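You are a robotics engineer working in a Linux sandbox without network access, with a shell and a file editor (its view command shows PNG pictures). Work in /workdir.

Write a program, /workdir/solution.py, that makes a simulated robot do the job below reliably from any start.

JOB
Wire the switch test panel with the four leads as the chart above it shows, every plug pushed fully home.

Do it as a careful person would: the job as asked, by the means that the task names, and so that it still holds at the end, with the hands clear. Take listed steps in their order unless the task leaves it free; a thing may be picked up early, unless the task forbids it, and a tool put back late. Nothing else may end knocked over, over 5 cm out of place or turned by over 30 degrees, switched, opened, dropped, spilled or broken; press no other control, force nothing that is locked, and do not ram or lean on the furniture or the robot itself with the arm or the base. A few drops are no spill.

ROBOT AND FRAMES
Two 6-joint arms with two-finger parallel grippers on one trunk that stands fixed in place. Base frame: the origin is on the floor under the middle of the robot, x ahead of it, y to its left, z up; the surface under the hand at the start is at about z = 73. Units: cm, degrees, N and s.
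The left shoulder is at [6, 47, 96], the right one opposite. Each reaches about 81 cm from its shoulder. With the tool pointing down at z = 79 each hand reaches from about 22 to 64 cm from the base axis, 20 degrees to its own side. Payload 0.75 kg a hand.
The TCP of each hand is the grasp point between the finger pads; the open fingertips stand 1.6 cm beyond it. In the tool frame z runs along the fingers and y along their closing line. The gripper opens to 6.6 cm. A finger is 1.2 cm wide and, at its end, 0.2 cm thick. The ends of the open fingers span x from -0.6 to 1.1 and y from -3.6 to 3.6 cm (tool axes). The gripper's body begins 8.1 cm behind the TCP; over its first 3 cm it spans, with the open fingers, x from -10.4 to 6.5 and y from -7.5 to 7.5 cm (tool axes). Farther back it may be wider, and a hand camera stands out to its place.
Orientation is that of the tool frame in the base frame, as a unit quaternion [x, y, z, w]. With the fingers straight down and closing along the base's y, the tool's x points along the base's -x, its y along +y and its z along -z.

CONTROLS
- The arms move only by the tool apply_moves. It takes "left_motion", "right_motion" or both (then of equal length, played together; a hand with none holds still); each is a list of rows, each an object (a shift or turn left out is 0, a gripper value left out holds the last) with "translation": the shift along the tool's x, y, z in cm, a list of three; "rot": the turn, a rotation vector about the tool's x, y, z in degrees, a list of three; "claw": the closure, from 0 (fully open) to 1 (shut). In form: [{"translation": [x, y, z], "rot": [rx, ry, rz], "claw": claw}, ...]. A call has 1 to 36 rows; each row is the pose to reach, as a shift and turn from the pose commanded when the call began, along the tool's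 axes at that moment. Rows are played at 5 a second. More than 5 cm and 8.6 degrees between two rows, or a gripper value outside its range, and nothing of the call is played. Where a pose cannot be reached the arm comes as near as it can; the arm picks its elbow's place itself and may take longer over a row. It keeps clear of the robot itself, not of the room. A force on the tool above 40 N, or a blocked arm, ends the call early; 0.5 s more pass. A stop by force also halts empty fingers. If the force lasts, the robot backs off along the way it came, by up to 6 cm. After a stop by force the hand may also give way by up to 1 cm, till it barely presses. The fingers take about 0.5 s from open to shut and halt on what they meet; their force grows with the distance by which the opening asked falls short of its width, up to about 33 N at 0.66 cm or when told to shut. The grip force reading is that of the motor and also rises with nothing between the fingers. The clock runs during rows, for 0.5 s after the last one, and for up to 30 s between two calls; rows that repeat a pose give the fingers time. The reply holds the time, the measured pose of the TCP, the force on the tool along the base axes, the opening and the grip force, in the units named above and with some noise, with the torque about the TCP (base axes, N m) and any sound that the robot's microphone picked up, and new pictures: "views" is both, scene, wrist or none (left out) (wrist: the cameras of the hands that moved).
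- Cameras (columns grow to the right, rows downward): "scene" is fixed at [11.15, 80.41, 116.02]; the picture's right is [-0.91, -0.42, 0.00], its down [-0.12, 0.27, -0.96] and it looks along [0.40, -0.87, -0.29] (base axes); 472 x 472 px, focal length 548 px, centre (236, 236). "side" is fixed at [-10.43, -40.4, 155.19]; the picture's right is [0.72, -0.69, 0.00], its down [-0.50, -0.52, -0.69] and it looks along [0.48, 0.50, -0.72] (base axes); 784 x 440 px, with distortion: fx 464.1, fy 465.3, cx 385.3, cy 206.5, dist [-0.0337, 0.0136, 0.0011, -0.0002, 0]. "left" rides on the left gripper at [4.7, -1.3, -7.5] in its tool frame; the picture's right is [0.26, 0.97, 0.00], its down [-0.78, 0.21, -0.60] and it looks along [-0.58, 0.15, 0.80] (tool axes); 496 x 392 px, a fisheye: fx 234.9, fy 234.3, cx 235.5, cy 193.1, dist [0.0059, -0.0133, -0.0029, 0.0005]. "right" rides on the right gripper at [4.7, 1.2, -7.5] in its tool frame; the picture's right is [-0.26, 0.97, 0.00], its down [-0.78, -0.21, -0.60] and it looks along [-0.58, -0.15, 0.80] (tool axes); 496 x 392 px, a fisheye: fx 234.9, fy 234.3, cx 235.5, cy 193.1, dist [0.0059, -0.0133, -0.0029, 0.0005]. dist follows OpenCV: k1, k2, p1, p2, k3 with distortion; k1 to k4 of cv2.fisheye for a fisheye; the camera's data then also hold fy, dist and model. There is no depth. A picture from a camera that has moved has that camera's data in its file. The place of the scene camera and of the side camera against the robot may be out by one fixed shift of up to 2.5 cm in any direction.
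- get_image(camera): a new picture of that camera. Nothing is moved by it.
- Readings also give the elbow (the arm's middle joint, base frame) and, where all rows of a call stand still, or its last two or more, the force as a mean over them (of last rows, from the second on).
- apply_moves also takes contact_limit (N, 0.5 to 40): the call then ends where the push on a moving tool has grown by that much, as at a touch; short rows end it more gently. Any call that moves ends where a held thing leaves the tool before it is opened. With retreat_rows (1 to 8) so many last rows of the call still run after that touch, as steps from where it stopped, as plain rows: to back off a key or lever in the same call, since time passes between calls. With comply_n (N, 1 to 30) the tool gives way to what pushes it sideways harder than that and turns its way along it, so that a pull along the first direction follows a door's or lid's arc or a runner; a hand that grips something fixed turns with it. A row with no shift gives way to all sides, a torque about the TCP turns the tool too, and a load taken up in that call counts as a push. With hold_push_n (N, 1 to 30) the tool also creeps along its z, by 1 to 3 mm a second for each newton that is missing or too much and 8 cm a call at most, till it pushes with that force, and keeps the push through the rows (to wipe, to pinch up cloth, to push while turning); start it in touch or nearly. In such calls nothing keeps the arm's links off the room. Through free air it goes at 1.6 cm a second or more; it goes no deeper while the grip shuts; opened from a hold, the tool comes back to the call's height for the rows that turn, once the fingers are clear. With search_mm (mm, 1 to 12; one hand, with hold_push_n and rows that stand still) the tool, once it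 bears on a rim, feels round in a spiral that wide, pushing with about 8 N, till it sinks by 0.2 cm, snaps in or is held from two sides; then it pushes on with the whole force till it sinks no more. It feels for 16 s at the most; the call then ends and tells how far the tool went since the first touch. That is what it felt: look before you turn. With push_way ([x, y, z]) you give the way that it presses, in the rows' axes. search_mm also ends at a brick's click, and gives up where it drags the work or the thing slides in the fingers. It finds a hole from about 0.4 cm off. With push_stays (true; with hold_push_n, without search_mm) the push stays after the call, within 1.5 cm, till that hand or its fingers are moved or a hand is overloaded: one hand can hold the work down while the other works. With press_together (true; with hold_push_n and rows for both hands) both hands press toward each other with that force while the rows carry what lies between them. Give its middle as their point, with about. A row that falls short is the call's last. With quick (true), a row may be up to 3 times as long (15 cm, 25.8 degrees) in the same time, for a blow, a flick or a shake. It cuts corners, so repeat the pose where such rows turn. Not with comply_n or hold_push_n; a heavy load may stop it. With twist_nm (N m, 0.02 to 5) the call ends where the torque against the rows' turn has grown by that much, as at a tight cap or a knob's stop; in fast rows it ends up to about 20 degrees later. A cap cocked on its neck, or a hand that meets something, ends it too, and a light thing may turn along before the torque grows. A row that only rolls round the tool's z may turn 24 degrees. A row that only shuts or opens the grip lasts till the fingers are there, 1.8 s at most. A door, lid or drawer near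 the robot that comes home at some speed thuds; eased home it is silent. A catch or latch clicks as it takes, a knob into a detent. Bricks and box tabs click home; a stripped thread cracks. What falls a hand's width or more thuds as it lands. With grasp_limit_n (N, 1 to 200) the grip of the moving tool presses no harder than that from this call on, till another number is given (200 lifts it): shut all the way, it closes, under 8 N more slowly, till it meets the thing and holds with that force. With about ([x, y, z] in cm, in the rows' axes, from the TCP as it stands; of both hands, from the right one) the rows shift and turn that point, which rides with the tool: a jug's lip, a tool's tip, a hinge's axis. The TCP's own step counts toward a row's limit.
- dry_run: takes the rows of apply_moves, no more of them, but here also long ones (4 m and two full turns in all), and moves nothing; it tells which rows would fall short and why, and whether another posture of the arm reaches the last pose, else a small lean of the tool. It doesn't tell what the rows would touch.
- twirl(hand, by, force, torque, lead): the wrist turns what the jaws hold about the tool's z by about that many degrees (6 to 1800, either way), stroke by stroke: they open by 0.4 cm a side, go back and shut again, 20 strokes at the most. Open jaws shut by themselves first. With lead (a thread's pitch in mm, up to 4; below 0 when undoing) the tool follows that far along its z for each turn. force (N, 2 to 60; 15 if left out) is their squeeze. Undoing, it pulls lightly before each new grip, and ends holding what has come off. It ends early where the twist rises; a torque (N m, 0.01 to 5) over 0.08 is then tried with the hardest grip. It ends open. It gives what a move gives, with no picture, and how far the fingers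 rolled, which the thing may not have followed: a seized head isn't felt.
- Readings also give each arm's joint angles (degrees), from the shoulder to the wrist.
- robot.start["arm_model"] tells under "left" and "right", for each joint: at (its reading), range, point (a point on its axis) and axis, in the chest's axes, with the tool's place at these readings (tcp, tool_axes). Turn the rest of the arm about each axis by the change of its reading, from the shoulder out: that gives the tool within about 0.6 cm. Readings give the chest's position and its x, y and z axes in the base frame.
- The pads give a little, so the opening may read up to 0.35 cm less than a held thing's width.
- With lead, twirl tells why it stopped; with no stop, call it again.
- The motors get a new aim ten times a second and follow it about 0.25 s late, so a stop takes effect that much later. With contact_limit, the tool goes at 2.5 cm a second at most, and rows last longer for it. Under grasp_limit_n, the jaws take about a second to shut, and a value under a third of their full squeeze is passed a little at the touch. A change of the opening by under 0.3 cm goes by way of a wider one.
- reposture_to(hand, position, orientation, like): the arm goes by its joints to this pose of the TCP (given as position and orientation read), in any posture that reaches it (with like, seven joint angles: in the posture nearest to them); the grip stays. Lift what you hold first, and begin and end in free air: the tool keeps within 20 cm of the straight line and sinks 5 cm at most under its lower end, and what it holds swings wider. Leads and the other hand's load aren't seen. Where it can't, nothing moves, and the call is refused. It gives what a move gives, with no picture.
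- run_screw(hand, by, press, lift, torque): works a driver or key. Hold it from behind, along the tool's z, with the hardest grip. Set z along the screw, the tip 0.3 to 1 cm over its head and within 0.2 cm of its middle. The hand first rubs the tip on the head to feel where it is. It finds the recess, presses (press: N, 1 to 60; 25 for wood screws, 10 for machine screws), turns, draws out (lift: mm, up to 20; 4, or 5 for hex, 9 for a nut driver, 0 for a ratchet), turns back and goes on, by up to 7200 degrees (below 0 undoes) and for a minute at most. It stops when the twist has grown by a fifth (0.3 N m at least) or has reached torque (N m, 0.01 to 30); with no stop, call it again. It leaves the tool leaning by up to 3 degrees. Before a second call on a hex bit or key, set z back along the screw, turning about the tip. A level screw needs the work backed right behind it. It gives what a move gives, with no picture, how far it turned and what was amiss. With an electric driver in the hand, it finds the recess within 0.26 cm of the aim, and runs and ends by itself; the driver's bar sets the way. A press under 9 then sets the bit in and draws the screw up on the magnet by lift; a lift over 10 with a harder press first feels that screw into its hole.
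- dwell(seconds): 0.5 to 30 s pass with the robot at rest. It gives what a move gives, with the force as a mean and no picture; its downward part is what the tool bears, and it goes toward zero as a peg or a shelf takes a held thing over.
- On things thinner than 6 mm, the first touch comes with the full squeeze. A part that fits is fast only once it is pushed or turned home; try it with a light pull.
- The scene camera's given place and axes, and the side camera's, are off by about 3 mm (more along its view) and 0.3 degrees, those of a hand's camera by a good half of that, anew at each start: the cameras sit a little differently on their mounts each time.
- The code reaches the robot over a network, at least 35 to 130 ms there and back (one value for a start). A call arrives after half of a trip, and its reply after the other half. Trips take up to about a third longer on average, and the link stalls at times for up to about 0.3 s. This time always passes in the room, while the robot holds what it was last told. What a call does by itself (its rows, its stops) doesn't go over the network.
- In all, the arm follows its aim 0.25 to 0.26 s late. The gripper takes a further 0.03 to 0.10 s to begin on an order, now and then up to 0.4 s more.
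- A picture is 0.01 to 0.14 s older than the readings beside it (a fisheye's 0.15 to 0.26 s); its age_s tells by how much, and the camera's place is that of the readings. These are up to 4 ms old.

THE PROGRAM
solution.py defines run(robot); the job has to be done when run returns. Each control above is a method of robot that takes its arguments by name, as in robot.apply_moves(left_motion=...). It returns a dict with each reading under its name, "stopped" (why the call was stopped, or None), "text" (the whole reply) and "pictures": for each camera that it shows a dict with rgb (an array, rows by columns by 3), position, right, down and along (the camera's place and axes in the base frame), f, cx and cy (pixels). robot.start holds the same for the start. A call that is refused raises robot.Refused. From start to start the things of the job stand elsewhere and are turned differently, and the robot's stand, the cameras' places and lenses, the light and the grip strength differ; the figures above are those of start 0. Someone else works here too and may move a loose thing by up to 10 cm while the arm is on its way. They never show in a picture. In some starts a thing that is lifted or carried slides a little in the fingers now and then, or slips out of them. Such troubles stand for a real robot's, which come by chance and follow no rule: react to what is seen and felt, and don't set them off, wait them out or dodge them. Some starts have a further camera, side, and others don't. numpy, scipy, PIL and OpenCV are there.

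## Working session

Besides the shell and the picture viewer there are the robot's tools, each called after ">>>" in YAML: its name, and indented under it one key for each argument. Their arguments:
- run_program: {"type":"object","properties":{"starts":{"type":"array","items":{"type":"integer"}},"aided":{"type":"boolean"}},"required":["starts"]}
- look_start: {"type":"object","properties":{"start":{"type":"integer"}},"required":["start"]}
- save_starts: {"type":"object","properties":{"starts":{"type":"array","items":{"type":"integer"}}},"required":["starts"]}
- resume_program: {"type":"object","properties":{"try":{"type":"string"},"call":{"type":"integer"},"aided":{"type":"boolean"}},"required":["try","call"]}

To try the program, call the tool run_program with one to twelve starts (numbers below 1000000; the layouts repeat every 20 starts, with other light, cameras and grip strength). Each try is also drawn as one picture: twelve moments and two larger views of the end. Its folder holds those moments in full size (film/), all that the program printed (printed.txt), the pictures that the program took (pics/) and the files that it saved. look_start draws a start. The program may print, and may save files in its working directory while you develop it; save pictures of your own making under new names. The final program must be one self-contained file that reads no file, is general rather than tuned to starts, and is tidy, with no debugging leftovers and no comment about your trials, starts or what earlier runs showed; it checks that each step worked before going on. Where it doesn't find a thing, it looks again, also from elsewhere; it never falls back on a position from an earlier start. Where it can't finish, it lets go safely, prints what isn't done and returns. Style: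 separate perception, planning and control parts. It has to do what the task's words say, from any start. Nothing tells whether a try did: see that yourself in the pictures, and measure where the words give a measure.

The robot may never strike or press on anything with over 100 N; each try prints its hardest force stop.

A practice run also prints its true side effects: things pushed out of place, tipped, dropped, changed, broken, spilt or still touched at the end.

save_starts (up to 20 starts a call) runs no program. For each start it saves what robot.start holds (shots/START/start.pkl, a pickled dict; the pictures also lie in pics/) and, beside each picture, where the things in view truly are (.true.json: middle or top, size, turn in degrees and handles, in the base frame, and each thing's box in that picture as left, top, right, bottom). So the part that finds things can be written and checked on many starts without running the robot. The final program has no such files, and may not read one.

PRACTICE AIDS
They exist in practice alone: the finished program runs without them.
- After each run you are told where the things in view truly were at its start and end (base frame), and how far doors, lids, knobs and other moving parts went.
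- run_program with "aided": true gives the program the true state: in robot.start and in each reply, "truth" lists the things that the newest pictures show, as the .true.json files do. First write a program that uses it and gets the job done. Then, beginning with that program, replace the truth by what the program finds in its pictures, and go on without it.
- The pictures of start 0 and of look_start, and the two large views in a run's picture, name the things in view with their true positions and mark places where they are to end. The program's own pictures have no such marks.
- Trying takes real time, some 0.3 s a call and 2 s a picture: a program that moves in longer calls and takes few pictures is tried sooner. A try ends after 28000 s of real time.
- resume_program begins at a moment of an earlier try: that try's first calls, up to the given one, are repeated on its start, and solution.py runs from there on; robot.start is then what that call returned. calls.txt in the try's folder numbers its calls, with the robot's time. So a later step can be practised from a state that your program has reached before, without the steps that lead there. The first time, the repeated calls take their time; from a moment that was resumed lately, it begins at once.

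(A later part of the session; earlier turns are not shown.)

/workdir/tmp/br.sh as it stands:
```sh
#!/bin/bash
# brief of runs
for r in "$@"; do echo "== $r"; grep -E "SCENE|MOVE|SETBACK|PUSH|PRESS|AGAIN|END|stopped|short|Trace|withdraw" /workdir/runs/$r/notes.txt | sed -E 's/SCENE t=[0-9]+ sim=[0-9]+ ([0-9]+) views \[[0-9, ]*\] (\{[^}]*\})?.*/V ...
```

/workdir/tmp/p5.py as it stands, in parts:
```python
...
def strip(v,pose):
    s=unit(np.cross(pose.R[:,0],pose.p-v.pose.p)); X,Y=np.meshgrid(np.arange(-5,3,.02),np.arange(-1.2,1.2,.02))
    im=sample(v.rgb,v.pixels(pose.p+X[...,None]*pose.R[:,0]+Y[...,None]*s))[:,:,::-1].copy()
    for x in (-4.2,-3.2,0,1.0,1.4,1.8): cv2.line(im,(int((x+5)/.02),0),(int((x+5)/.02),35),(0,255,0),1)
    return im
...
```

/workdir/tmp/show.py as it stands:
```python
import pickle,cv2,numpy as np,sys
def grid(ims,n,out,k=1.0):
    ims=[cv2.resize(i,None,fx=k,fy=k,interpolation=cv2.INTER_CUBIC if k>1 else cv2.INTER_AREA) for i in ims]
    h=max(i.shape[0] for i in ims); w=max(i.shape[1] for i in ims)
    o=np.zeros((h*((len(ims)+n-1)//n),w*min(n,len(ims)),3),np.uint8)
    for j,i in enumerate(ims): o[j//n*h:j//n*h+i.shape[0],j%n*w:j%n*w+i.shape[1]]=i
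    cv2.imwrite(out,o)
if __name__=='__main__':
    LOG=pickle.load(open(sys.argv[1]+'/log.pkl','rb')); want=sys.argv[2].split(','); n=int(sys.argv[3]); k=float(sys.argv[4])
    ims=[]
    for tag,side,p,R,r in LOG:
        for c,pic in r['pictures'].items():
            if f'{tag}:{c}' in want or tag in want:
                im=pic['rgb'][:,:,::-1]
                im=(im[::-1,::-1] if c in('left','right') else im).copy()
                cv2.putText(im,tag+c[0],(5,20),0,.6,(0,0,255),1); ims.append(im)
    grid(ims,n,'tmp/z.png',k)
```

>>> run_program:
  starts: [200,201,203,204,205,208,214,216,218,219]
  aided: true

```text
start 200: the program ran to its end; ended at 1099 s after 624 calls; force stops 1, the hardest at 40 N; side effects: none; picture: runs/024_start200/film.png
truly, at the start (base frame, cm): red test lead middle [31.7, -7.8, 73.3]; red plug middle [42.5, -7.8, 73.6], turned -109.0 degrees; red plug middle [40.3, -14.3, 73.6], turned -109.0 degrees; yellow test lead middle [36.2, 24.8, 73.3]; yellow plug middle [44.8, 31.3, 73.6], turned -71.0 degrees; yellow plug middle [47.0, 24.9, 73.6], turned -71.0 degrees; blue test lead middle [32.5, -28.1, 73.3]; blue plug middle [40.9, -21.3, 73.6], turned -69.0 degrees; blue plug middle [43.3, -27.7, 73.6], turned -69.0 degrees; black test lead middle [24.2, -1.1, 73.3]; black plug middle [32.1, 6.1, 73.6], turned -65.0 degrees; black plug middle [35.0, 0.1, 73.6], turned -68.0 degrees
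truly, at the end (base frame, cm): red test lead middle [38.8, 22.2, 75.8]; red plug middle [48.6, 27.0, 78.0], turned -89.0 degrees; red plug middle [48.6, 17.5, 78.0], turned -90.0 degrees; yellow test lead middle [39.0, 5.1, 76.1]; yellow plug middle [48.6, 12.0, 78.0], turned -89.0 degrees; yellow plug middle [48.6, -2.5, 78.0], turned -91.0 degrees; blue test lead middle [39.1, -0.8, 75.9]; blue plug middle [48.6, 6.5, 78.0], turned -89.0 degrees; blue plug middle [48.6, -8.0, 78.0], turned -90.0 degrees; black test lead middle [38.7, -18.1, 76.0]; black plug middle [48.6, -13.5, 78.0], turned -90.0 degrees; black plug middle [48.6, -23.0, 78.0], turned -91.0 degrees; thumb nut middle [48.0, 60.0, 73.6], turned -90.0 degrees; thumb nut middle [54.5, 60.0, 73.6], turned -90.0 degrees
All four leads are plugged in as the chart shows.

start 201: the program ran to its end; ended at 1234 s after 664 calls; force stops 1, the hardest at 40 N; side effects: none; picture: runs/024_start201/film.png
truly, at the start (base frame, cm): red test lead middle [32.7, -20.2, 73.3]; red plug middle [42.1, -14.9, 73.6], turned -79.0 degrees; red plug middle [43.4, -21.6, 73.6], turned -79.0 degrees; yellow test lead middle [30.6, 11.1, 73.5]; yellow plug middle [38.0, 15.9, 73.7], turned 133.0 degrees; yellow plug middle [41.0, 10.7, 73.6], turned 80.0 degrees; blue test lead middle [35.1, -28.1, 73.3]; blue plug middle [45.6, -26.0, 73.6], turned -97.0 degrees; blue plug middle [44.8, -32.7, 73.6], turned -97.0 degrees; black test lead middle [34.1, -0.2, 73.3]; black plug middle [44.9, 0.6, 73.6], turned -104.0 degrees; black plug middle [43.1, -6.0, 73.6], turned -104.0 degrees
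truly, at the end (base frame, cm): red test lead middle [43.7, 12.2, 76.1]; red plug middle [53.6, 17.0, 78.0], turned -90.0 degrees; red plug middle [53.6, 7.5, 78.0], turned -90.0 degrees; yellow test lead middle [48.7, -6.9, 78.9]; yellow plug middle [53.6, 2.0, 78.0], turned -89.0 degrees; yellow plug middle [53.6, -12.5, 78.0], turned -91.0 degrees; blue test lead middle [43.9, -10.9, 76.8]; blue plug middle [53.6, -3.5, 78.0], turned -90.0 degrees; blue plug middle [53.6, -18.0, 78.0], turned -90.0 degrees; black test lead middle [43.7, -28.2, 76.0]; black plug middle [53.6, -23.5, 78.0], turned -90.0 degrees; black plug middle [53.6, -33.0, 78.0], turned -90.0 degrees; thumb nut middle [53.0, 50.0, 73.6], turned -90.0 degrees; thumb nut middle [59.5, 50.0, 73.6], turned -90.0 degrees
Trying again: the right arm has no safe way for the blue plug.
Trying again: the blue plug has slid in the fingers.
All four leads are plugged in as the chart shows.

start 203: the program ran to its end; ended at 1276 s after 665 calls; force stops 1, the hardest at 40 N; side effects: none; picture: runs/024_start203/film.png
truly, at the start (base frame, cm): red test lead middle [24.6, 0.0, 73.3]; red plug middle [34.1, 5.1, 73.6], turned -80.0 degrees; red plug middle [35.3, -1.6, 73.6], turned -80.0 degrees; yellow test lead middle [34.0, 24.4, 73.3]; yellow plug middle [40.4, 33.1, 73.6], turned -55.0 degrees; yellow plug middle [44.3, 27.6, 73.6], turned -55.0 degrees; blue test lead middle [28.4, -20.4, 73.3]; blue plug middle [36.9, -13.7, 73.6], turned -70.0 degrees; blue plug middle [39.2, -20.1, 73.6], turned -70.0 degrees; black test lead middle [35.9, 8.2, 73.3]; black plug middle [43.2, 12.9, 73.6], turned -53.0 degrees; black plug middle [47.2, 7.5, 73.6], turned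 -53.0 degrees; thumb nut middle [48.0, 65.0, 73.6], turned -90.0 degrees
truly, at the end (base frame, cm): red test lead middle [38.8, 27.2, 75.9]; red plug middle [48.6, 32.0, 78.0], turned -90.0 degrees; red plug middle [48.6, 22.5, 78.0], turned -90.0 degrees; yellow test lead middle [39.0, 9.9, 76.1]; yellow plug middle [48.6, 17.0, 78.0], turned -90.0 degrees; yellow plug middle [48.6, 2.5, 78.0], turned -90.0 degrees; blue test lead middle [39.1, 4.2, 76.0]; blue plug middle [48.6, 11.5, 78.0], turned -90.0 degrees; blue plug middle [48.6, -3.0, 78.0], turned -90.0 degrees; black test lead middle [39.8, -10.0, 76.0]; black plug middle [48.6, -8.5, 78.0], turned -90.0 degrees; black plug middle [48.6, -18.0, 78.0], turned -90.0 degrees; rubber stamp middle [30.0, -79.8, 93.9], turned 180.0 degrees; thumb nut middle [48.0, 65.0, 73.6], turned -90.0 degrees
Trying again: the red plug is no longer where it was.
Trying again: the right arm didn't get there (out of reach).
All four leads are plugged in as the chart shows.

start 204: the program ran to its end; ended at 1241 s after 660 calls; force stops 1, the hardest at 40 N; side effects: none; picture: runs/024_start204/film.png
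truly, at the start (base frame, cm): red test lead middle [31.6, -7.9, 73.3]; red plug middle [40.5, -1.8, 73.6], turned -73.0 degrees; red plug middle [42.4, -8.3, 73.6], turned -73.0 degrees; yellow test lead middle [30.6, 24.1, 73.3]; yellow plug middle [40.5, 28.4, 73.6], turned -85.0 degrees; yellow plug middle [41.1, 21.7, 73.6], turned -85.0 degrees; blue test lead middle [32.5, -17.0, 73.3]; blue plug middle [42.2, -12.4, 73.6], turned -83.0 degrees; blue plug middle [43.1, -19.2, 73.6], turned -83.0 degrees; black test lead middle [35.2, 9.0, 73.3]; black plug middle [45.9, 9.5, 73.6], turned -106.0 degrees; black plug middle [44.1, 2.9, 73.6], turned -106.0 degrees
truly, at the end (base frame, cm): red test lead middle [46.3, 22.3, 75.8]; red plug middle [53.6, 17.5, 78.0], turned -90.0 degrees; red plug middle [53.6, 27.0, 78.0], turned -129.0 degrees; yellow test lead middle [44.1, 4.8, 76.1]; yellow plug middle [53.6, 12.0, 78.0], turned -90.0 degrees; yellow plug middle [53.6, -2.5, 78.0], turned -90.0 degrees; blue test lead middle [44.0, -0.7, 76.2]; blue plug middle [53.6, 6.5, 78.0], turned -89.0 degrees; blue plug middle [53.6, -8.0, 78.0], turned -90.0 degrees; black test lead middle [43.7, -18.2, 76.0]; black plug middle [53.6, -13.5, 78.0], turned -90.0 degrees; black plug middle [53.6, -23.0, 78.0], turned -90.0 degrees; thumb nut middle [53.0, 60.0, 73.6], turned -90.0 degrees
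All four leads are plugged in as the chart shows.

start 205: the program ran to its end; ended at 1122 s after 635 calls; force stops 2, the hardest at 40 N; side effects: none; picture: runs/024_start205/film.png
truly, at the start (base frame, cm): red test lead middle [36.5, -1.4, 73.3]; red plug middle [47.1, 0.3, 73.6], turned -99.0 degrees; red plug middle [46.1, -6.4, 73.6], turned -99.0 degrees; yellow test lead middle [34.6, 32.2, 73.3]; yellow plug middle [45.2, 30.2, 73.6], turned -119.0 degrees; yellow plug middle [41.8, 24.2, 73.6], turned -119.0 degrees; blue test lead middle [25.7, -15.7, 73.3]; blue plug middle [35.7, -19.7, 73.6], turned -130.0 degrees; blue plug middle [31.4, -24.9, 73.6], turned -130.0 degrees; black test lead middle [35.5, 21.6, 73.3]; black plug middle [45.6, 17.9, 73.6], turned -129.0 degrees; black plug middle [41.3, 12.6, 73.6], turned -129.0 degrees
truly, at the end (base frame, cm): red test lead middle [38.9, 22.1, 75.7]; red plug middle [48.6, 27.0, 78.0], turned -90.0 degrees; red plug middle [48.6, 17.5, 78.0], turned -90.0 degrees; yellow test lead middle [39.3, 5.0, 75.5]; yellow plug middle [48.6, 12.0, 78.0], turned -90.0 degrees; yellow plug middle [48.6, -2.5, 78.0], turned -91.0 degrees; blue test lead middle [39.1, -0.8, 75.9]; blue plug middle [48.6, 6.4, 78.0], turned -89.0 degrees; blue plug middle [48.6, -8.0, 78.0], turned -90.0 degrees; black test lead middle [38.8, -18.1, 75.9]; black plug middle [48.6, -13.5, 78.0], turned -91.0 degrees; black plug middle [48.6, -23.0, 78.0], turned -90.0 degrees; thumb nut middle [48.0, 60.0, 73.6], turned -90.0 degrees
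All four leads are plugged in as the chart shows.

start 208: the program ran to its end; ended at 1395 s after 771 calls; force stops 2, the hardest at 40 N; side effects: none; picture: runs/024_start208/film.png
truly, at the start (base frame, cm): red test lead middle [33.6, -16.8, 73.3]; red plug middle [42.5, -10.6, 73.6], turned -73.0 degrees; red plug middle [44.4, -17.1, 73.6], turned -73.0 degrees; yellow test lead middle [37.7, 20.6, 73.3]; yellow plug middle [48.4, 20.1, 73.6], turned -111.0 degrees; yellow plug middle [46.0, 13.8, 73.6], turned -111.0 degrees; blue test lead middle [28.6, -27.3, 73.3]; blue plug middle [39.1, -24.8, 73.6], turned -95.0 degrees; blue plug middle [38.5, -31.6, 73.6], turned -95.0 degrees; black test lead middle [33.9, 2.2, 73.3]; black plug middle [44.1, 5.6, 73.6], turned -89.0 degrees; black plug middle [44.1, -1.2, 73.6], turned -89.0 degrees
truly, at the end (base frame, cm): red test lead middle [43.9, 12.0, 75.9]; red plug middle [53.6, 17.0, 78.0], turned -90.0 degrees; red plug middle [53.6, 7.5, 78.0], turned -89.0 degrees; yellow test lead middle [45.7, -5.8, 76.6]; yellow plug middle [53.6, 2.0, 78.0], turned -89.0 degrees; yellow plug middle [53.6, -12.5, 78.0], turned -91.0 degrees; blue test lead middle [43.9, -10.3, 76.9]; blue plug middle [53.6, -3.5, 78.0], turned -90.0 degrees; blue plug middle [53.6, -18.0, 78.0], turned -90.0 degrees; black test lead middle [43.7, -28.2, 76.0]; black plug middle [53.6, -23.5, 78.0], turned -90.0 degrees; black plug middle [53.6, -33.0, 78.0], turned -90.0 degrees; thumb nut middle [53.0, 50.0, 73.6], turned -90.0 degrees; thumb nut middle [59.5, 50.0, 73.6], turned -90.0 degrees; contact bridge middle [57.5, 56.4, 73.5], turned -104.0 degrees
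Trying again: the right arm has no safe way for the black plug.
All four leads are plugged in as the chart shows.

start 214: the program ran to its end; ended at 1250 s after 679 calls; force stops 3, the hardest at 40 N; side effects: none; picture: runs/024_start214/film.png
truly, at the start (base frame, cm): red test lead middle [37.0, -11.4, 73.3]; red plug middle [45.1, -4.3, 73.6], turned -67.0 degrees; red plug middle [47.7, -10.5, 73.6], turned -67.0 degrees; yellow test lead middle [41.3, 30.7, 73.3]; yellow plug middle [51.4, 34.3, 73.6], turned -88.0 degrees; yellow plug middle [51.6, 27.5, 73.6], turned -88.0 degrees; blue test lead middle [29.3, -24.8, 73.3]; blue plug middle [37.0, -17.3, 73.6], turned -64.0 degrees; blue plug middle [40.0, -23.4, 73.6], turned -64.0 degrees; black test lead middle [39.4, 11.2, 73.3]; black plug middle [48.3, 17.2, 73.6], turned -75.0 degrees; black plug middle [50.1, 10.6, 73.6], turned -75.0 degrees
truly, at the end (base frame, cm): red test lead middle [43.7, 22.2, 76.0]; red plug middle [53.6, 27.0, 78.0], turned -90.0 degrees; red plug middle [53.6, 17.5, 78.0], turned -90.0 degrees; yellow test lead middle [44.0, 4.8, 76.2]; yellow plug middle [53.6, 12.0, 78.0], turned -90.0 degrees; yellow plug middle [53.6, -2.5, 78.0], turned -90.0 degrees; blue test lead middle [44.1, -0.7, 76.0]; blue plug middle [53.6, 6.5, 78.0], turned -89.0 degrees; blue plug middle [53.6, -8.0, 78.0], turned -91.0 degrees; black test lead middle [43.8, -18.1, 75.8]; black plug middle [53.6, -13.5, 78.0], turned -91.0 degrees; black plug middle [53.6, -23.0, 78.0], turned -90.0 degrees; thumb nut middle [53.0, 60.0, 73.6], turned -90.0 degrees
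All four leads are plugged in as the chart shows.

start 216: the program ran to its end; ended at 1141 s after 638 calls; force stops 0; side effects: none; picture: runs/024_start216/film.png
truly, at the start (base frame, cm): red test lead middle [31.8, 5.9, 73.3]; red plug middle [42.6, 6.1, 73.6], turned -107.0 degrees; red plug middle [40.6, -0.4, 73.6], turned -107.0 degrees; yellow test lead middle [23.5, 26.5, 75.7]; yellow plug middle [31.4, 32.7, 73.7], turned -59.0 degrees; yellow plug middle [33.3, 28.9, 74.0], turned 12.0 degrees; blue test lead middle [29.0, -14.4, 73.3]; blue plug middle [39.8, -14.4, 73.6], turned -108.0 degrees; blue plug middle [37.7, -20.8, 73.6], turned -108.0 degrees; black test lead middle [29.5, 17.2, 73.3]; black plug middle [40.0, 19.9, 73.6], turned -91.0 degrees; black plug middle [39.4, 13.2, 73.6], turned -95.0 degrees
truly, at the end (base frame, cm): red test lead middle [38.8, 27.2, 75.7]; red plug middle [48.6, 32.0, 78.0], turned -90.0 degrees; red plug middle [48.6, 22.5, 77.9], turned -90.0 degrees; yellow test lead middle [39.2, 10.3, 76.4]; yellow plug middle [48.6, 17.0, 78.0], turned -90.0 degrees; yellow plug middle [48.6, 2.5, 78.0], turned -90.0 degrees; blue test lead middle [39.1, 4.2, 76.0]; blue plug middle [48.6, 11.5, 78.0], turned -89.0 degrees; blue plug middle [48.6, -3.0, 78.0], turned -90.0 degrees; black test lead middle [38.7, -13.2, 76.0]; black plug middle [48.6, -8.5, 78.0], turned -91.0 degrees; black plug middle [48.6, -18.0, 78.0], turned -91.0 degrees; thumb nut middle [48.0, 65.0, 73.6], turned -90.0 degrees; rubber stamp middle [30.0, -79.8, 93.9], turned 180.0 degrees
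All four leads are plugged in as the chart shows.

start 218: the program ran to its end; ended at 1295 s after 749 calls; force stops 1, the hardest at 40 N; side effects: none; picture: runs/024_start218/film.png
truly, at the start (base frame, cm): red test lead middle [34.0, 9.1, 73.3]; red plug middle [45.2, 10.2, 73.6], turned -111.0 degrees; red plug middle [42.7, 3.9, 73.6], turned -111.0 degrees; yellow test lead middle [27.3, 35.7, 73.3]; yellow plug middle [35.5, 42.6, 73.6], turned -69.0 degrees; yellow plug middle [38.0, 36.3, 73.6], turned -69.0 degrees; blue test lead middle [31.9, -15.8, 73.3]; blue plug middle [40.9, -9.8, 73.6], turned -75.0 degrees; blue plug middle [42.7, -16.4, 73.6], turned -75.0 degrees; black test lead middle [26.4, 15.8, 73.3]; black plug middle [36.2, 20.1, 73.6], turned -85.0 degrees; black plug middle [36.8, 13.3, 73.6], turned -85.0 degrees
truly, at the end (base frame, cm): red test lead middle [41.6, 30.7, 79.0]; red plug middle [48.6, 37.0, 78.0], turned -90.0 degrees; red plug middle [48.6, 27.5, 78.0], turned 15.0 degrees; yellow test lead middle [39.0, 14.7, 76.2]; yellow plug middle [48.6, 22.0, 78.0], turned -89.0 degrees; yellow plug middle [48.6, 7.5, 78.0], turned -90.0 degrees; blue test lead middle [39.1, 9.2, 76.0]; blue plug middle [48.6, 16.5, 78.0], turned -90.0 degrees; blue plug middle [48.6, 2.0, 78.0], turned -90.0 degrees; black test lead middle [38.7, -8.2, 76.0]; black plug middle [48.6, -3.5, 78.0], turned -90.0 degrees; black plug middle [48.6, -13.0, 78.0], turned -91.0 degrees; rubber stamp middle [30.0, -74.8, 93.9], turned 180.0 degrees; ink pad middle [17.0, -77.8, 90.8], turned 180.0 degrees
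Trying again: the red plug slipped out of the fingers.
All four leads are plugged in as the chart shows.

start 219: the program ran to its end; ended at 1304 s after 773 calls; force stops 2, the hardest at 40 N; side effects: none; picture: runs/024_start219/film.png
truly, at the start (base frame, cm): red test lead middle [38.5, 2.2, 73.3]; red plug middle [46.9, 8.9, 73.6], turned -70.0 degrees; red plug middle [49.3, 2.5, 73.6], turned -70.0 degrees; yellow test lead middle [38.6, 28.8, 73.3]; yellow plug middle [46.5, 36.1, 73.6], turned -65.0 degrees; yellow plug middle [49.3, 30.0, 73.6], turned -65.0 degrees; blue test lead middle [40.6, -12.6, 73.3]; blue plug middle [51.1, -10.4, 73.6], turned -97.0 degrees; blue plug middle [50.4, -17.1, 73.6], turned -97.0 degrees; black test lead middle [34.4, 19.7, 73.4]; black plug middle [43.5, 25.4, 73.7], turned -76.0 degrees; black plug middle [45.3, 18.7, 73.6], turned -77.0 degrees
truly, at the end (base frame, cm): red test lead middle [43.8, 32.3, 76.0]; red plug middle [53.6, 37.0, 78.0], turned -90.0 degrees; red plug middle [53.6, 27.5, 78.0], turned -90.0 degrees; yellow test lead middle [44.1, 14.7, 76.0]; yellow plug middle [53.6, 22.0, 78.0], turned -90.0 degrees; yellow plug middle [53.6, 7.5, 78.0], turned -90.0 degrees; blue test lead middle [44.1, 9.2, 76.1]; blue plug middle [53.6, 16.5, 78.0], turned -90.0 degrees; blue plug middle [53.6, 2.0, 78.0], turned -89.0 degrees; black test lead middle [43.8, -8.1, 75.9]; black plug middle [53.6, -3.5, 78.0], turned -90.0 degrees; black plug middle [53.6, -13.0, 78.0], turned -91.0 degrees; rubber stamp middle [35.0, -74.8, 93.9], turned 180.0 degrees; ink pad middle [22.0, -77.8, 90.8], turned 180.0 degrees
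All four leads are plugged in as the chart shows.
```

```bash
cd /workdir; tmp/br.sh 024_start201 024_start203 024_start218 | cut -c1-170
```

```text
== 024_start201
 |V8   
[10] black [-12.02 2.06] -14 right tilt 40  cost 2.7 -> (([-22., -4.]), -40) |V6   
[27] black [-11.19 8.34] -5 left tilt 40  cost 2.5 -> (([-19., 8.]), 0) |V6   
[44] yellow [-14.15 18.83] -10 left tilt 40  cost 4.3 -> (([-16., 0.]), -20) |V6   
[61] yellow [-16.68 -0.86] -28 right tilt 40  cost 2.9 -> 4 ok(0.0) |V6   
[98] yellow [-16.91 17.16] 59 right tilt 40  cost 3.5 -> 2 ok(15.0) |V6   
[141] red [-13.06 -6.97] 11 right tilt 40  cost 6.6 -> (([-14.5, 18. ]), 40) |V6   
[158] red [-12.6 -9.21] -51 right tilt 40  cost 2.8 -> (([-16., 12.]), 0) |V6   
[175] red [-15.75 18.38] 8 left tilt 33  cost 3.9 -> 0 ok(0.0) |V6   
[213] red [-14.57 12.71] -61 left tilt 40  cost 1.8 -> 1 ok(0.0) |V6   
[250] blue [ -9.59 -17.97] -7 right tilt 40  cost 3.5 -> (([-11.5, -8. ]), 0) |V6   
[267] blue [-10.71 -23.74] -31 right tilt 40  cost 2.8 -> 5 ok(0.0) |V6   
[305] blue [-4.96 -4.83] 2 right tilt 30  CABLE cost 8.2 -> (([-13., -8.]), 60)
[310] SETBACK the right arm has no safe way for the blue plug  |V6   
[323] blue [-5.16 -4.63] 2 right tilt 40  FOULED cost 5.8 -> 3
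[329] SETBACK the blue plug has slid in the fingers 
[334] withdraw the blue plug has slid in the fingers |V6   
[343] blue [-4.54 -3.05] 8 right tilt 46  cost 3.9 -> 3 ok(0.0) |V6   
[391] black [-21.62 -3.24] -26 right tilt 40  cost 4.4 -> (([-19., -20.]), -40) |V6   
[408] black [-18.05 6.3 ] 52 right tilt 40  cost 2.1 -> 6 ok(0.0) |V6   
[448] black [-17.83 -23.63] -78 right tilt 40  cost 2.0 -> 7 ok(0.0) |V6   
[484] AGAIN ('red', 0, 0.0)
[485] PRESS ('red', 0, 0.0, 0.0) no[502]
[504] AGAIN ('red', 1, 0.0)
[505] PRESS ('red', 1, 0.0, 0.0)
[522] ! ["stopped in row 1 (left hand): the force on the tool changed by as much as was asked; the commanded pose now lies on the row's line, as far along as the tool got
[525] AGAIN ('yellow', 2, 0.0)
[526] PRESS ('yellow', 2, 0.0, 0.0)
[538] ! ['stopped in row 1 (left hand): the force on the tool passed its limit at 40 N (the readings are from after the stop); the commanded pose is now the measured one'
[542] AGAIN ('blue', 3, 0.0)
[543] PRESS ('blue', 3, 0.0, 0.0) no[562]
[564] AGAIN ('yellow', 4, 0.0)
[565] PRESS ('yellow', 4, 0.0, 0.0) no[586]
[588] AGAIN ('blue', 5, 0.0)
[589] PRESS ('blue', 5, 0.0, 0.0) no[610]
[612] AGAIN ('black', 6, 0.0)
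[613] PRESS ('black', 6, 0.0, 0.0) no[632]
[634] AGAIN ('black', 7, 0.0)
[635] PRESS ('black', 7, 0.0, 0.0) no[654] |V6   
[664] MOVE none
[664] END t=2106
== 024_start203
 |V8   
[10] blue [-13.37 -20.83] 20 right tilt 40  cost 2.5 -> (([-20.5, -16. ]), 60)
[17] ! ["right hand out of reach, approached as far as the arm can: row 2 (row 2: the arm would meet the robot's body; short by 0.7 cm and 0.0 degrees)"]
[17] short True [ 0.05 4. -0.99 0.76 -4. -0.97] |V6   
[27] blue [-11.11 -27.13] 14 right tilt 40  cost 2.1 -> (([-14.5, -30. ]), 0)
[28] ! ["right hand out of reach, approached as far as the arm can: row 11 (row 11: the arm can't take that pose from this posture; short by 1.4 cm and 4.0 degrees)"]
[28] short False [0. 0. 0. 0. 0. 0.] |V6   
[47] red [-16.05 -1.86] 11 left tilt -20 rev  UNCOVER cost 6.7 -> (([-13., 10.]), 0)
[48] SETBACK the red plug is no longer where it was  |V6   
[58] black [-2.81 0.32] 37 right tilt 46  cost 9.1 -> (([-14.5, -24. ]), -80) |V6   
[75] black [-6.58 4.36] 71 right tilt 40  cost 4.8 -> 6 ok(0.0) |V6   
[115] black [-12.97 -23.68] -40 right tilt 40  cost 1.4 -> 7 ok(0.0) |V6   
[152] red [-15.41 -3.55] 6 left tilt 40  cost 3.3 -> (([-19., 8.]), 20) |V6   
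[169] yellow [-5.73 20.49] 34 left tilt 40  cost 4.5 -> (([-13., 2.]), -60) |V6   
[186] yellow [-9.69 25.37] 36 left tilt 40  cost 1.8 -> 2 ok(0.0) |V6   
[226] yellow [-12.65 1.69] -54 left tilt 40  cost 1.9 -> 4 ok(0.0) |V6   
[264] red [-18.97 7.84] 24 left tilt 40  cost 4.4 -> (([-19., 20.]), 60) |V6   
[281] red [-15.11 -6.99] -42 left tilt 40  cost 1.8 -> 1 ok(0.0) |V6   
[321] red [-18.42 23.66] 81 left tilt 40  cost 1.9 -> 0 ok(0.0) |V6   
[358] blue [-20.14 -15.8 ] 49 right tilt 40  cost 4.4 -> (([-17.5, -4. ]), 40)
[360] ! ["right hand out of reach, approached as far as the arm can: row 4 (row 4: the arm would meet the robot's body; short by 0.9 cm and 0.0 degrees)"]
[360] short True [-0.14 1.93 -0.45 -1.82 -1.35 2.67]
[361] ! ["right hand out of reach, approached as far as the arm can: row 1 (row 1: the arm would meet the robot's body; short by 1.2 cm and 0.0 degrees)"]
[361] short True [-0.76 3.96 -0.33 -4. -3.06 4. ]
[362] ! ["right hand out of reach, approached as far as the arm can: row 1 (row 1: the arm would meet the robot's body; short by 1.2 cm and 1.0 degrees)"]
[362] short True [-1.05 4. 0.73 -4. -3.25 4. ]
[366] ! ["right hand out of reach, approached as far as the arm can: row 1 (row 1: the arm would meet the robot's body; short by 2.4 cm and 1.0 degrees)"]
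[366] short False [0. 0. 0. 0. 0. 0.]
[366] SETBACK the right arm didn't get there (out of reach) 
[367] withdraw the right arm didn't get there (out of reach)
[368] ! ["right hand out of reach, approached as far as the arm can: row 1 (row 1: the arm would meet the robot's body; short by 1.1 cm and 1.0 degrees)"]
[368] short False [0. 0. 0. 0. 0. 0.] |V6   
[376] blue [-20.15 -15.84] 50 right tilt 33  cost 5.9 -> (([-11.5, -8. ]), 0) |V6   
[393] blue [-13.73 -28.56] -47 right tilt 40  cost 4.9 -> 5 ok(0.0) |V6   
[430] blue [-5.28 -4.64] 4 left tilt 30 open 2.5 CABLE cost 9.8 -> (([-10., 2.]), 20) |V6   
[447] blue [-9.83 2.09] 42 left tilt 40  cost 2.2 -> 3 ok(0.0) |V6   
[488] AGAIN ('red', 0, 0.0)
[489] PRESS ('red', 0, 0.0, 0.0) no[505]
[507] AGAIN ('red', 1, 0.0)
[508] PRESS ('red', 1, 0.0, 0.0) no[528]
[530] AGAIN ('yellow', 2, 0.0)
[531] PRESS ('yellow', 2, 0.0, 0.0) no[548]
[550] AGAIN ('blue', 3, 0.0)
[551] PRESS ('blue', 3, 0.0, 0.0)
[568] ! ['stopped in row 1 (left hand): the force on the tool passed its limit at 40 N (the readings are from after the stop); the commanded pose is now the measured one'
[571] AGAIN ('yellow', 4, 0.0)
[572] PRESS ('yellow', 4, 0.0, 0.0) no[592]
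[595] AGAIN ('blue', 5, 0.0)
[596] PRESS ('blue', 5, 0.0, 0.0) no[615]
[617] AGAIN ('black', 6, 0.0)
[618] PRESS ('black', 6, 0.0, 0.0) no[634]
[636] AGAIN ('black', 7, 0.0)
[637] PRESS ('black', 7, 0.0, 0.0) no[655] |V6   
[665] MOVE none
[665] END t=1942
== 024_start218
 |V8   
[10] yellow [-12.07 24.3 ] 22 left tilt 40  cost 2.0 -> (([-17.5, 14. ]), -20) |V6   
[28] red [-5.01 -1.64] -22 left tilt 40  cost 7.3 -> (([-20.5, 4. ]), 80) |V6   
[45] red [-8.2 -8.72] 7 left tilt 40  cost 7.2 -> (([-8.5, -6. ]), 20) |V6   
[62] red [-19.49 3.77] 60 left tilt 40  cost 7.0 -> 0 no[102]
[104] PRESS ('red', 0, 0.0, 0.0)
[110] SETBACK the red plug slipped out of the fingers 
[111] withdraw the red plug slipped out of the fingers |V6   
[120] red [-4.03 24.19] -6 left tilt 40  cost 5.1 -> 0 ok(0.0) |V6   
[160] red [-8.9 4.77] -77 left tilt -20 rev  cost 4.6 -> (([-10., 18.]), 0) |V6   
[179] red [-9.9 17.67] 26 left tilt 40  cost 1.1 -> 1 ok(0.0) |V6   
[222] black [-12.3 6. ] 26 left tilt 5  CABLE cost 6.8 -> (([-19., 0.]), 0) |V6   
[239] blue [ -9.34 -21.91] 15 right tilt 40  cost 4.2 -> (([-11.5, -8. ]), 20) |V6   
[257] blue [ -7.93 -27.07] -28 right tilt 40  cost 5.4 -> 5 ok(0.0) |V6   
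[299] blue [-5.7 -4.35] 6 left tilt 40  cost 1.3 -> 3 ok(0.0) |V6   
[339] black [-18.62 -0.2 ] -9 left tilt 40  cost 4.5 -> (([-16., -20.]), -40) |V6   
[356] black [-14.69 6.37] 52 left tilt 40  cost 4.4 -> 6 no[383] no[415]
[417] PRESS ('black', 6, -15.0, (0.21958145338527602)) ok(-15.0) |V6   
[440] black [-13.76 -24.86] -55 right tilt 40  cost 1.9 -> 7 ok(0.0) |V6   
[480] yellow [-17.54 14.05] -23 left tilt 40  cost 4.1 -> (([-17.5, 4. ]), -40) |V6   
[497] yellow [-14.97 29.45] 44 left tilt 40  cost 1.7 -> 2 ok(0.0) |V6   
[533] yellow [-16.85 1.12] -73 left tilt 40  cost 1.6 -> 4 ok(0.0) |V6   
[569] AGAIN ('red', 0, 0.0)
[570] PRESS ('red', 0, 0.0, 0.0) no[587]
[589] AGAIN ('red', 1, 0.0)
[590] PRESS ('red', 1, 0.0, 0.0) no[609]
[611] AGAIN ('yellow', 2, 0.0)
[612] PRESS ('yellow', 2, 0.0, 0.0) no[628]
[630] AGAIN ('blue', 3, 0.0)
[631] PRESS ('blue', 3, 0.0, 0.0) no[651]
[653] AGAIN ('yellow', 4, 0.0)
[654] PRESS ('yellow', 4, 0.0, 0.0)
[667] ! ["stopped in row 1 (left hand): the force on the tool changed by as much as was asked; the commanded pose now lies on the row's line, as far along as the tool got
[672] ! ["stopped in row 1 (left hand): the force on the tool changed by as much as was asked; the commanded pose now lies on the row's line, as far along as the tool got
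[676] AGAIN ('blue', 5, 0.0)
[677] PRESS ('blue', 5, 0.0, 0.0)
[693] ! ['stopped in row 1 (left hand): the force on the tool passed its limit at 40 N (the readings are from after the stop); the commanded pose is now the measured one'
[697] AGAIN ('black', 6, 0.0)
[698] PRESS ('black', 6, 0.0, 0.0) no[716]
[718] AGAIN ('black', 7, 0.0)
[719] PRESS ('black', 7, 0.0, 0.0) no[739] |V6   
[749] MOVE none
[749] END t=2124
```

View /workdir/runs/024_start218/film.png

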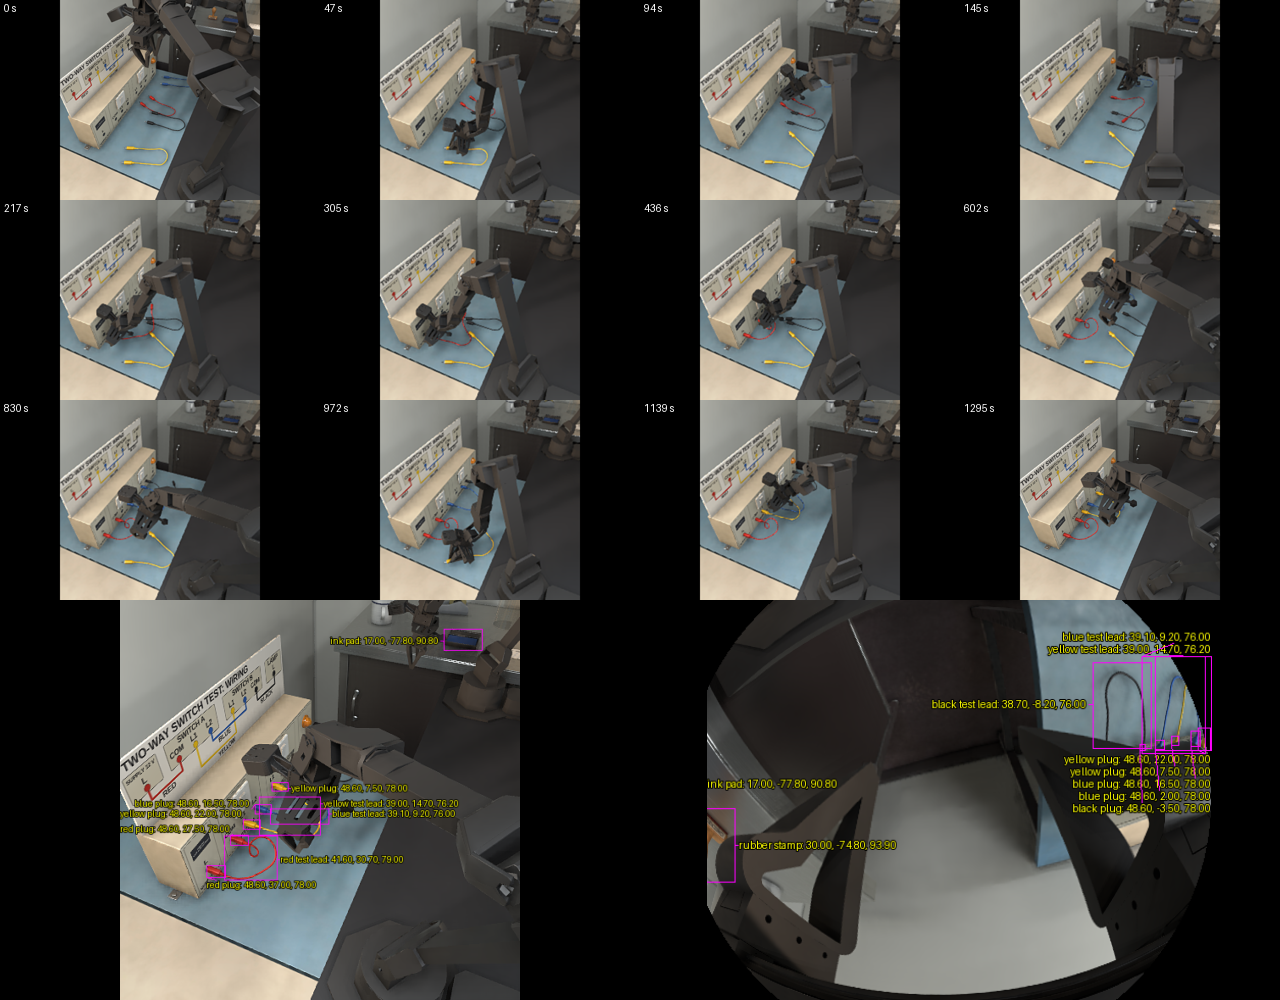

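```bash
cd /workdir; grep -E "^\[(6[2-9]|[7-9][0-9]|10[0-9]|11[0-2])\]" runs/024_start218/notes.txt | cut -c1-600; grep -l "robot's body" runs/0{16,17,18,23,24}_*/notes.txt; cat tmp/sh.py
```

```text
[62] SCENE t=322 sim=182 6 views []  red:(-8.5,-6.0,0.6,21|0.86) (-19.5,3.8,0.6,60|0.85) yellow:(-17.6,14.0,0.7,-22|0.90) (-14.8,30.4,0.7,25|0.90) blue:(-7.6,-28.5,0.7,16|0.96) (-9.3,-21.9,0.7,16|0.92) black:(-14.0,8.1,0.5,5|0.90) (-13.3,1.3,0.5,5|0.86)
[62]    CROSS rd/bak(-21,1)(-21,1)
[62] MOVE t=324 red [-19.49   3.77] 60 left tilt 40  open 3.2    cost 7.0 -> 0
[63]    plug [-19.49   3.95   0.61] 61.2 0.8 0.88
[64]    plug [-19.5    4.03   0.61] 61.4 0.8 0.87
[65]    plug [-19.49   4.08   0.62] 61.6 0.69 0.74
[67]    inhand [ 0.02 -0.01  0.73] tip [-19.05   5.15   6.32] true-mid [-0.09 -0.4   0.05] (61, 90)
[67]   took 1.18 [-0.13 -0.16  0.16]
[68]    inhand [-0.    0.09 -1.32] tip [-3.56 24.61  6.65] true-mid [-0.34 -0.1   0.09] (1, 90)
[69]    inhand [-0.01  0.15 -1.94] tip [-1.54 24.66  4.89] true-mid [-0.36  0.    0.01] (0, 88)
[74]    inhand [-0.01  0.16 -2.06] tip [-0.66 24.97  5.  ] true-mid [-0.25  0.08  0.05] (2, 87)
[75]    inhand [ 0.01  0.13 -1.77] tip [-0.43 25.21  4.87] true-mid [-0.37 -0.03  0.07] (2, 87)
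[76]    inhand [ 0.01  0.15 -2.05] tip [-0.33 25.08  4.97] true-mid [-0.37 -0.32  0.12] (2, 88)
[76]    lined -1.55/-.32/-.27 -1.49/-.34/-.27 -1.40/-.07/-.31 -1.19/.18/-.09 -.88/-.03/.05 -.55/.10/.06 -.52/.08/-.07 -.41/-.16/-.02
[102]    pushed -.15/.05/-.07 -.08/-.04/-.04 .04/-.01/-.02 .19/-.06/.06 .39/.04/.13 .43/.02/-.08 .44/-.02/-.14 .48/-.03/-.17 .47/-.04/-.19 .45/-.03/-.21 .46/-.03/-.20 .50/-.03/-.21 .48/-.01/-.24 .55/-.01/-.18 .58/-.01/-.18 .57/.02/-.18 .60/.02/-.16 .72/.03/-.06 .89/.05/.07 1.16/.06/.24 1.21/.07/.27 1.35/.04/.36 1.68/.09/.59 2.27/.05/.98 2.48/-.05/.72 2.18/-.18/.47
[102]   PUSH False roll 0.0 q [ 19.  22. 127.  71. -12. -56.]
[103]    inhand [0.16 0.16 1.96] tip [ 2.27 24.52  5.45] true-mid [-1.48 -0.04  0.6 ] (2, 35)
[104]   PRESS ('red', 0, 0.0, 0.0)
[110] SETBACK the red plug slipped out of the fingers 
[111]   withdraw the red plug slipped out of the fingers
runs/017_start53/notes.txt
runs/017_start63/notes.txt
runs/024_start203/notes.txt
import pickle,sys
from lib import *
from show import grid
def logof(run): return pickle.load(open(f'/workdir/runs/{run}/log.pkl','rb'))
def view(e):
    v=View(e['pic']); mask_own_hand(v,Pose(*e['mount']),e['w']); v.pose=Pose(*e['pose']); mask_balls(v,e['partner']+[0,0,0,.8]); v.maps=colour_maps(v,e['mat']); return v
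if __name__=='__main__':
    L=logof(sys.argv[1]); ims=[]
    for n in map(int,sys.argv[2].split(',')):
        e=[e for e in L if e['n']<=n and 'pic' in e][-1]; im=e['pic']['rgb'][::-1,::-1,::-1].copy(); cv2.putText(im,'%d %s'%(e['n'],e['tag']),(5,20),0,.6,(0,0,255),1); ims.append(im)
    grid(ims,int(sys.argv[3]),'/workdir/tmp/z.png',float(sys.argv[4]))
```

```bash
cd /workdir/tmp; cat > ds.py <<'E'
import sys,glob,re,numpy as np,os
ok=[];bad=[]
for d in sorted(sum([glob.glob('/workdir/runs/%s_*'%r) for r in sys.argv[1:]],[])):
    lines=open(d+'/notes.txt').read().split('\n'); kind=None
    for i,l in enumerate(lines):
        if ' lined' in l: kind='first'
        if 'PRESS' in l: kind='press'
        if ' pushed ' in l:
            tr=np.array([[float(x) for x in t.split('/')] for t in l.split('pushed')[1].split()])
            if len(tr)<3: continue
            good='True' in lines[i+1]
            if good: ok.append(tr[-3,0])
            elif kind=='first' and tr[:,0].max()>0.9: print(os.path.basename(d),l[:6],'max %.2f'%tr[:,0].max(),'|',' | '.join(x[6:110].strip() for x in lines[i+2:i+4]))
            elif kind=='press': bad.append(tr[:,0].max())
print(len(ok),np.percentile(ok,[0,1,5,50,95,99,100]))
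print(len(bad),np.percentile(bad,[0,1,5,50,95,99,100]))
E
python3 ds.py 016 017 018 023 024
```

```text
017_start42 [391]  max 1.04 | inhand [-0.1   0.18  0.28] tip [ 1.2  -4.51  5.14] true-mid [-0.1  -0.01 -0.04] (0, 86) | PRESS ('yellow', 4, 0.0, np.float64(0.19623859027240087))
017_start47 [229]  max 1.39 | inhand [ 0.14 -0.08  6.01] tip [1.48 4.53 4.88] true-mid [-0.28 -0.04  0.03] (0, 87) | PRESS ('blue', 3, 28.0, 0.0)
018_start67 [115]  max 1.47 | inhand [-0.13  0.07 -5.12] tip [-2.7   7.62  4.93] true-mid [-0.21 -0.   -0.04] (2, 98) | inhand [-0.18  0.1  -5.74] tip [-5.77  7.48  4.04] true-mid [-0.14 -0.1   0.03] (3, 93)
018_start67 [180]  max 1.22 | inhand [-0.12  0.05 -4.77] tip [-2.74  7.77  4.98] true-mid [-0.17 -0.03  0.  ] (3, 95) | inhand [-0.14  0.07 -4.85] tip [-5.3   7.78  4.32] true-mid [-0.21 -0.09 -0.06] (2, 96)
023_start131 [493]  max 1.10 | inhand [-0.14  0.02  1.95] tip [  1.13 -24.97   5.27] true-mid [-0.03  0.03 -0.02] (-1, 84) | PRESS ('black', 7, 0.0, np.float64(0.271031022707239))
023_start133 [332]  max 0.99 | inhand [0.14 0.11 0.97] tip [  1.25 -10.02   5.11] true-mid [-0.15  0.01 -0.01] (3, 91) | PRESS ('blue', 5, 0.0, np.float64(0.15093522415730565))
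024_start208 [287]  max 0.95 | inhand [-0.19  0.25 -2.85] tip [ 1.07 10.08  5.21] true-mid [-0.07  0.   -0.1 ] (-1, 87) | PRESS ('yellow', 2, 0.0, np.float64(0.33283187130421243))
024_start208 [586]  max 1.32 | inhand [ 0.   -0.01  3.15] tip [  1.36 -24.96   5.25] true-mid [-0.16 -0.05 -0.14] (-1, 84) | PRESS ('black', 7, 0.0, np.float64(0.040433074600346064))
024_start218 [102]  max 2.48 | inhand [0.16 0.16 1.96] tip [ 2.27 24.52  5.45] true-mid [-1.48 -0.04  0.6 ] (2, 35) | PRESS ('red', 0, 0.0, 0.0)
024_start218 [415]  max 1.09 | inhand [-0.17 -0.01 -0.27] tip [  1.18 -15.46   4.98] true-mid [-0.18 -0.07  0.17] (0, 86) | PRESS ('black', 6, -15.0, np.float64(0.21958145338527602))
024_start219 [356]  max 1.14 | inhand [-0.23 -0.09  2.53] tip [ 0.98 -4.47  5.12] true-mid [-0.2  -0.09  0.07] (1, 80) | PRESS ('yellow', 4, 0.0, np.float64(0.4126453592399295))
024_start219 [536]  max 1.18 | inhand [ 0.11 -0.09  4.34] tip [ 1.22 -9.97  5.08] true-mid [-0.12 -0.   -0.03] (-1, 86) | PRESS ('blue', 5, 15.0, np.float64(0.18210297723503555))
369 [0.86   1.0136 1.16   1.4    1.626  1.7364 1.9   ]
243 [0.9    1.3342 1.46   1.68   2.51   2.5858 2.6   ]
```

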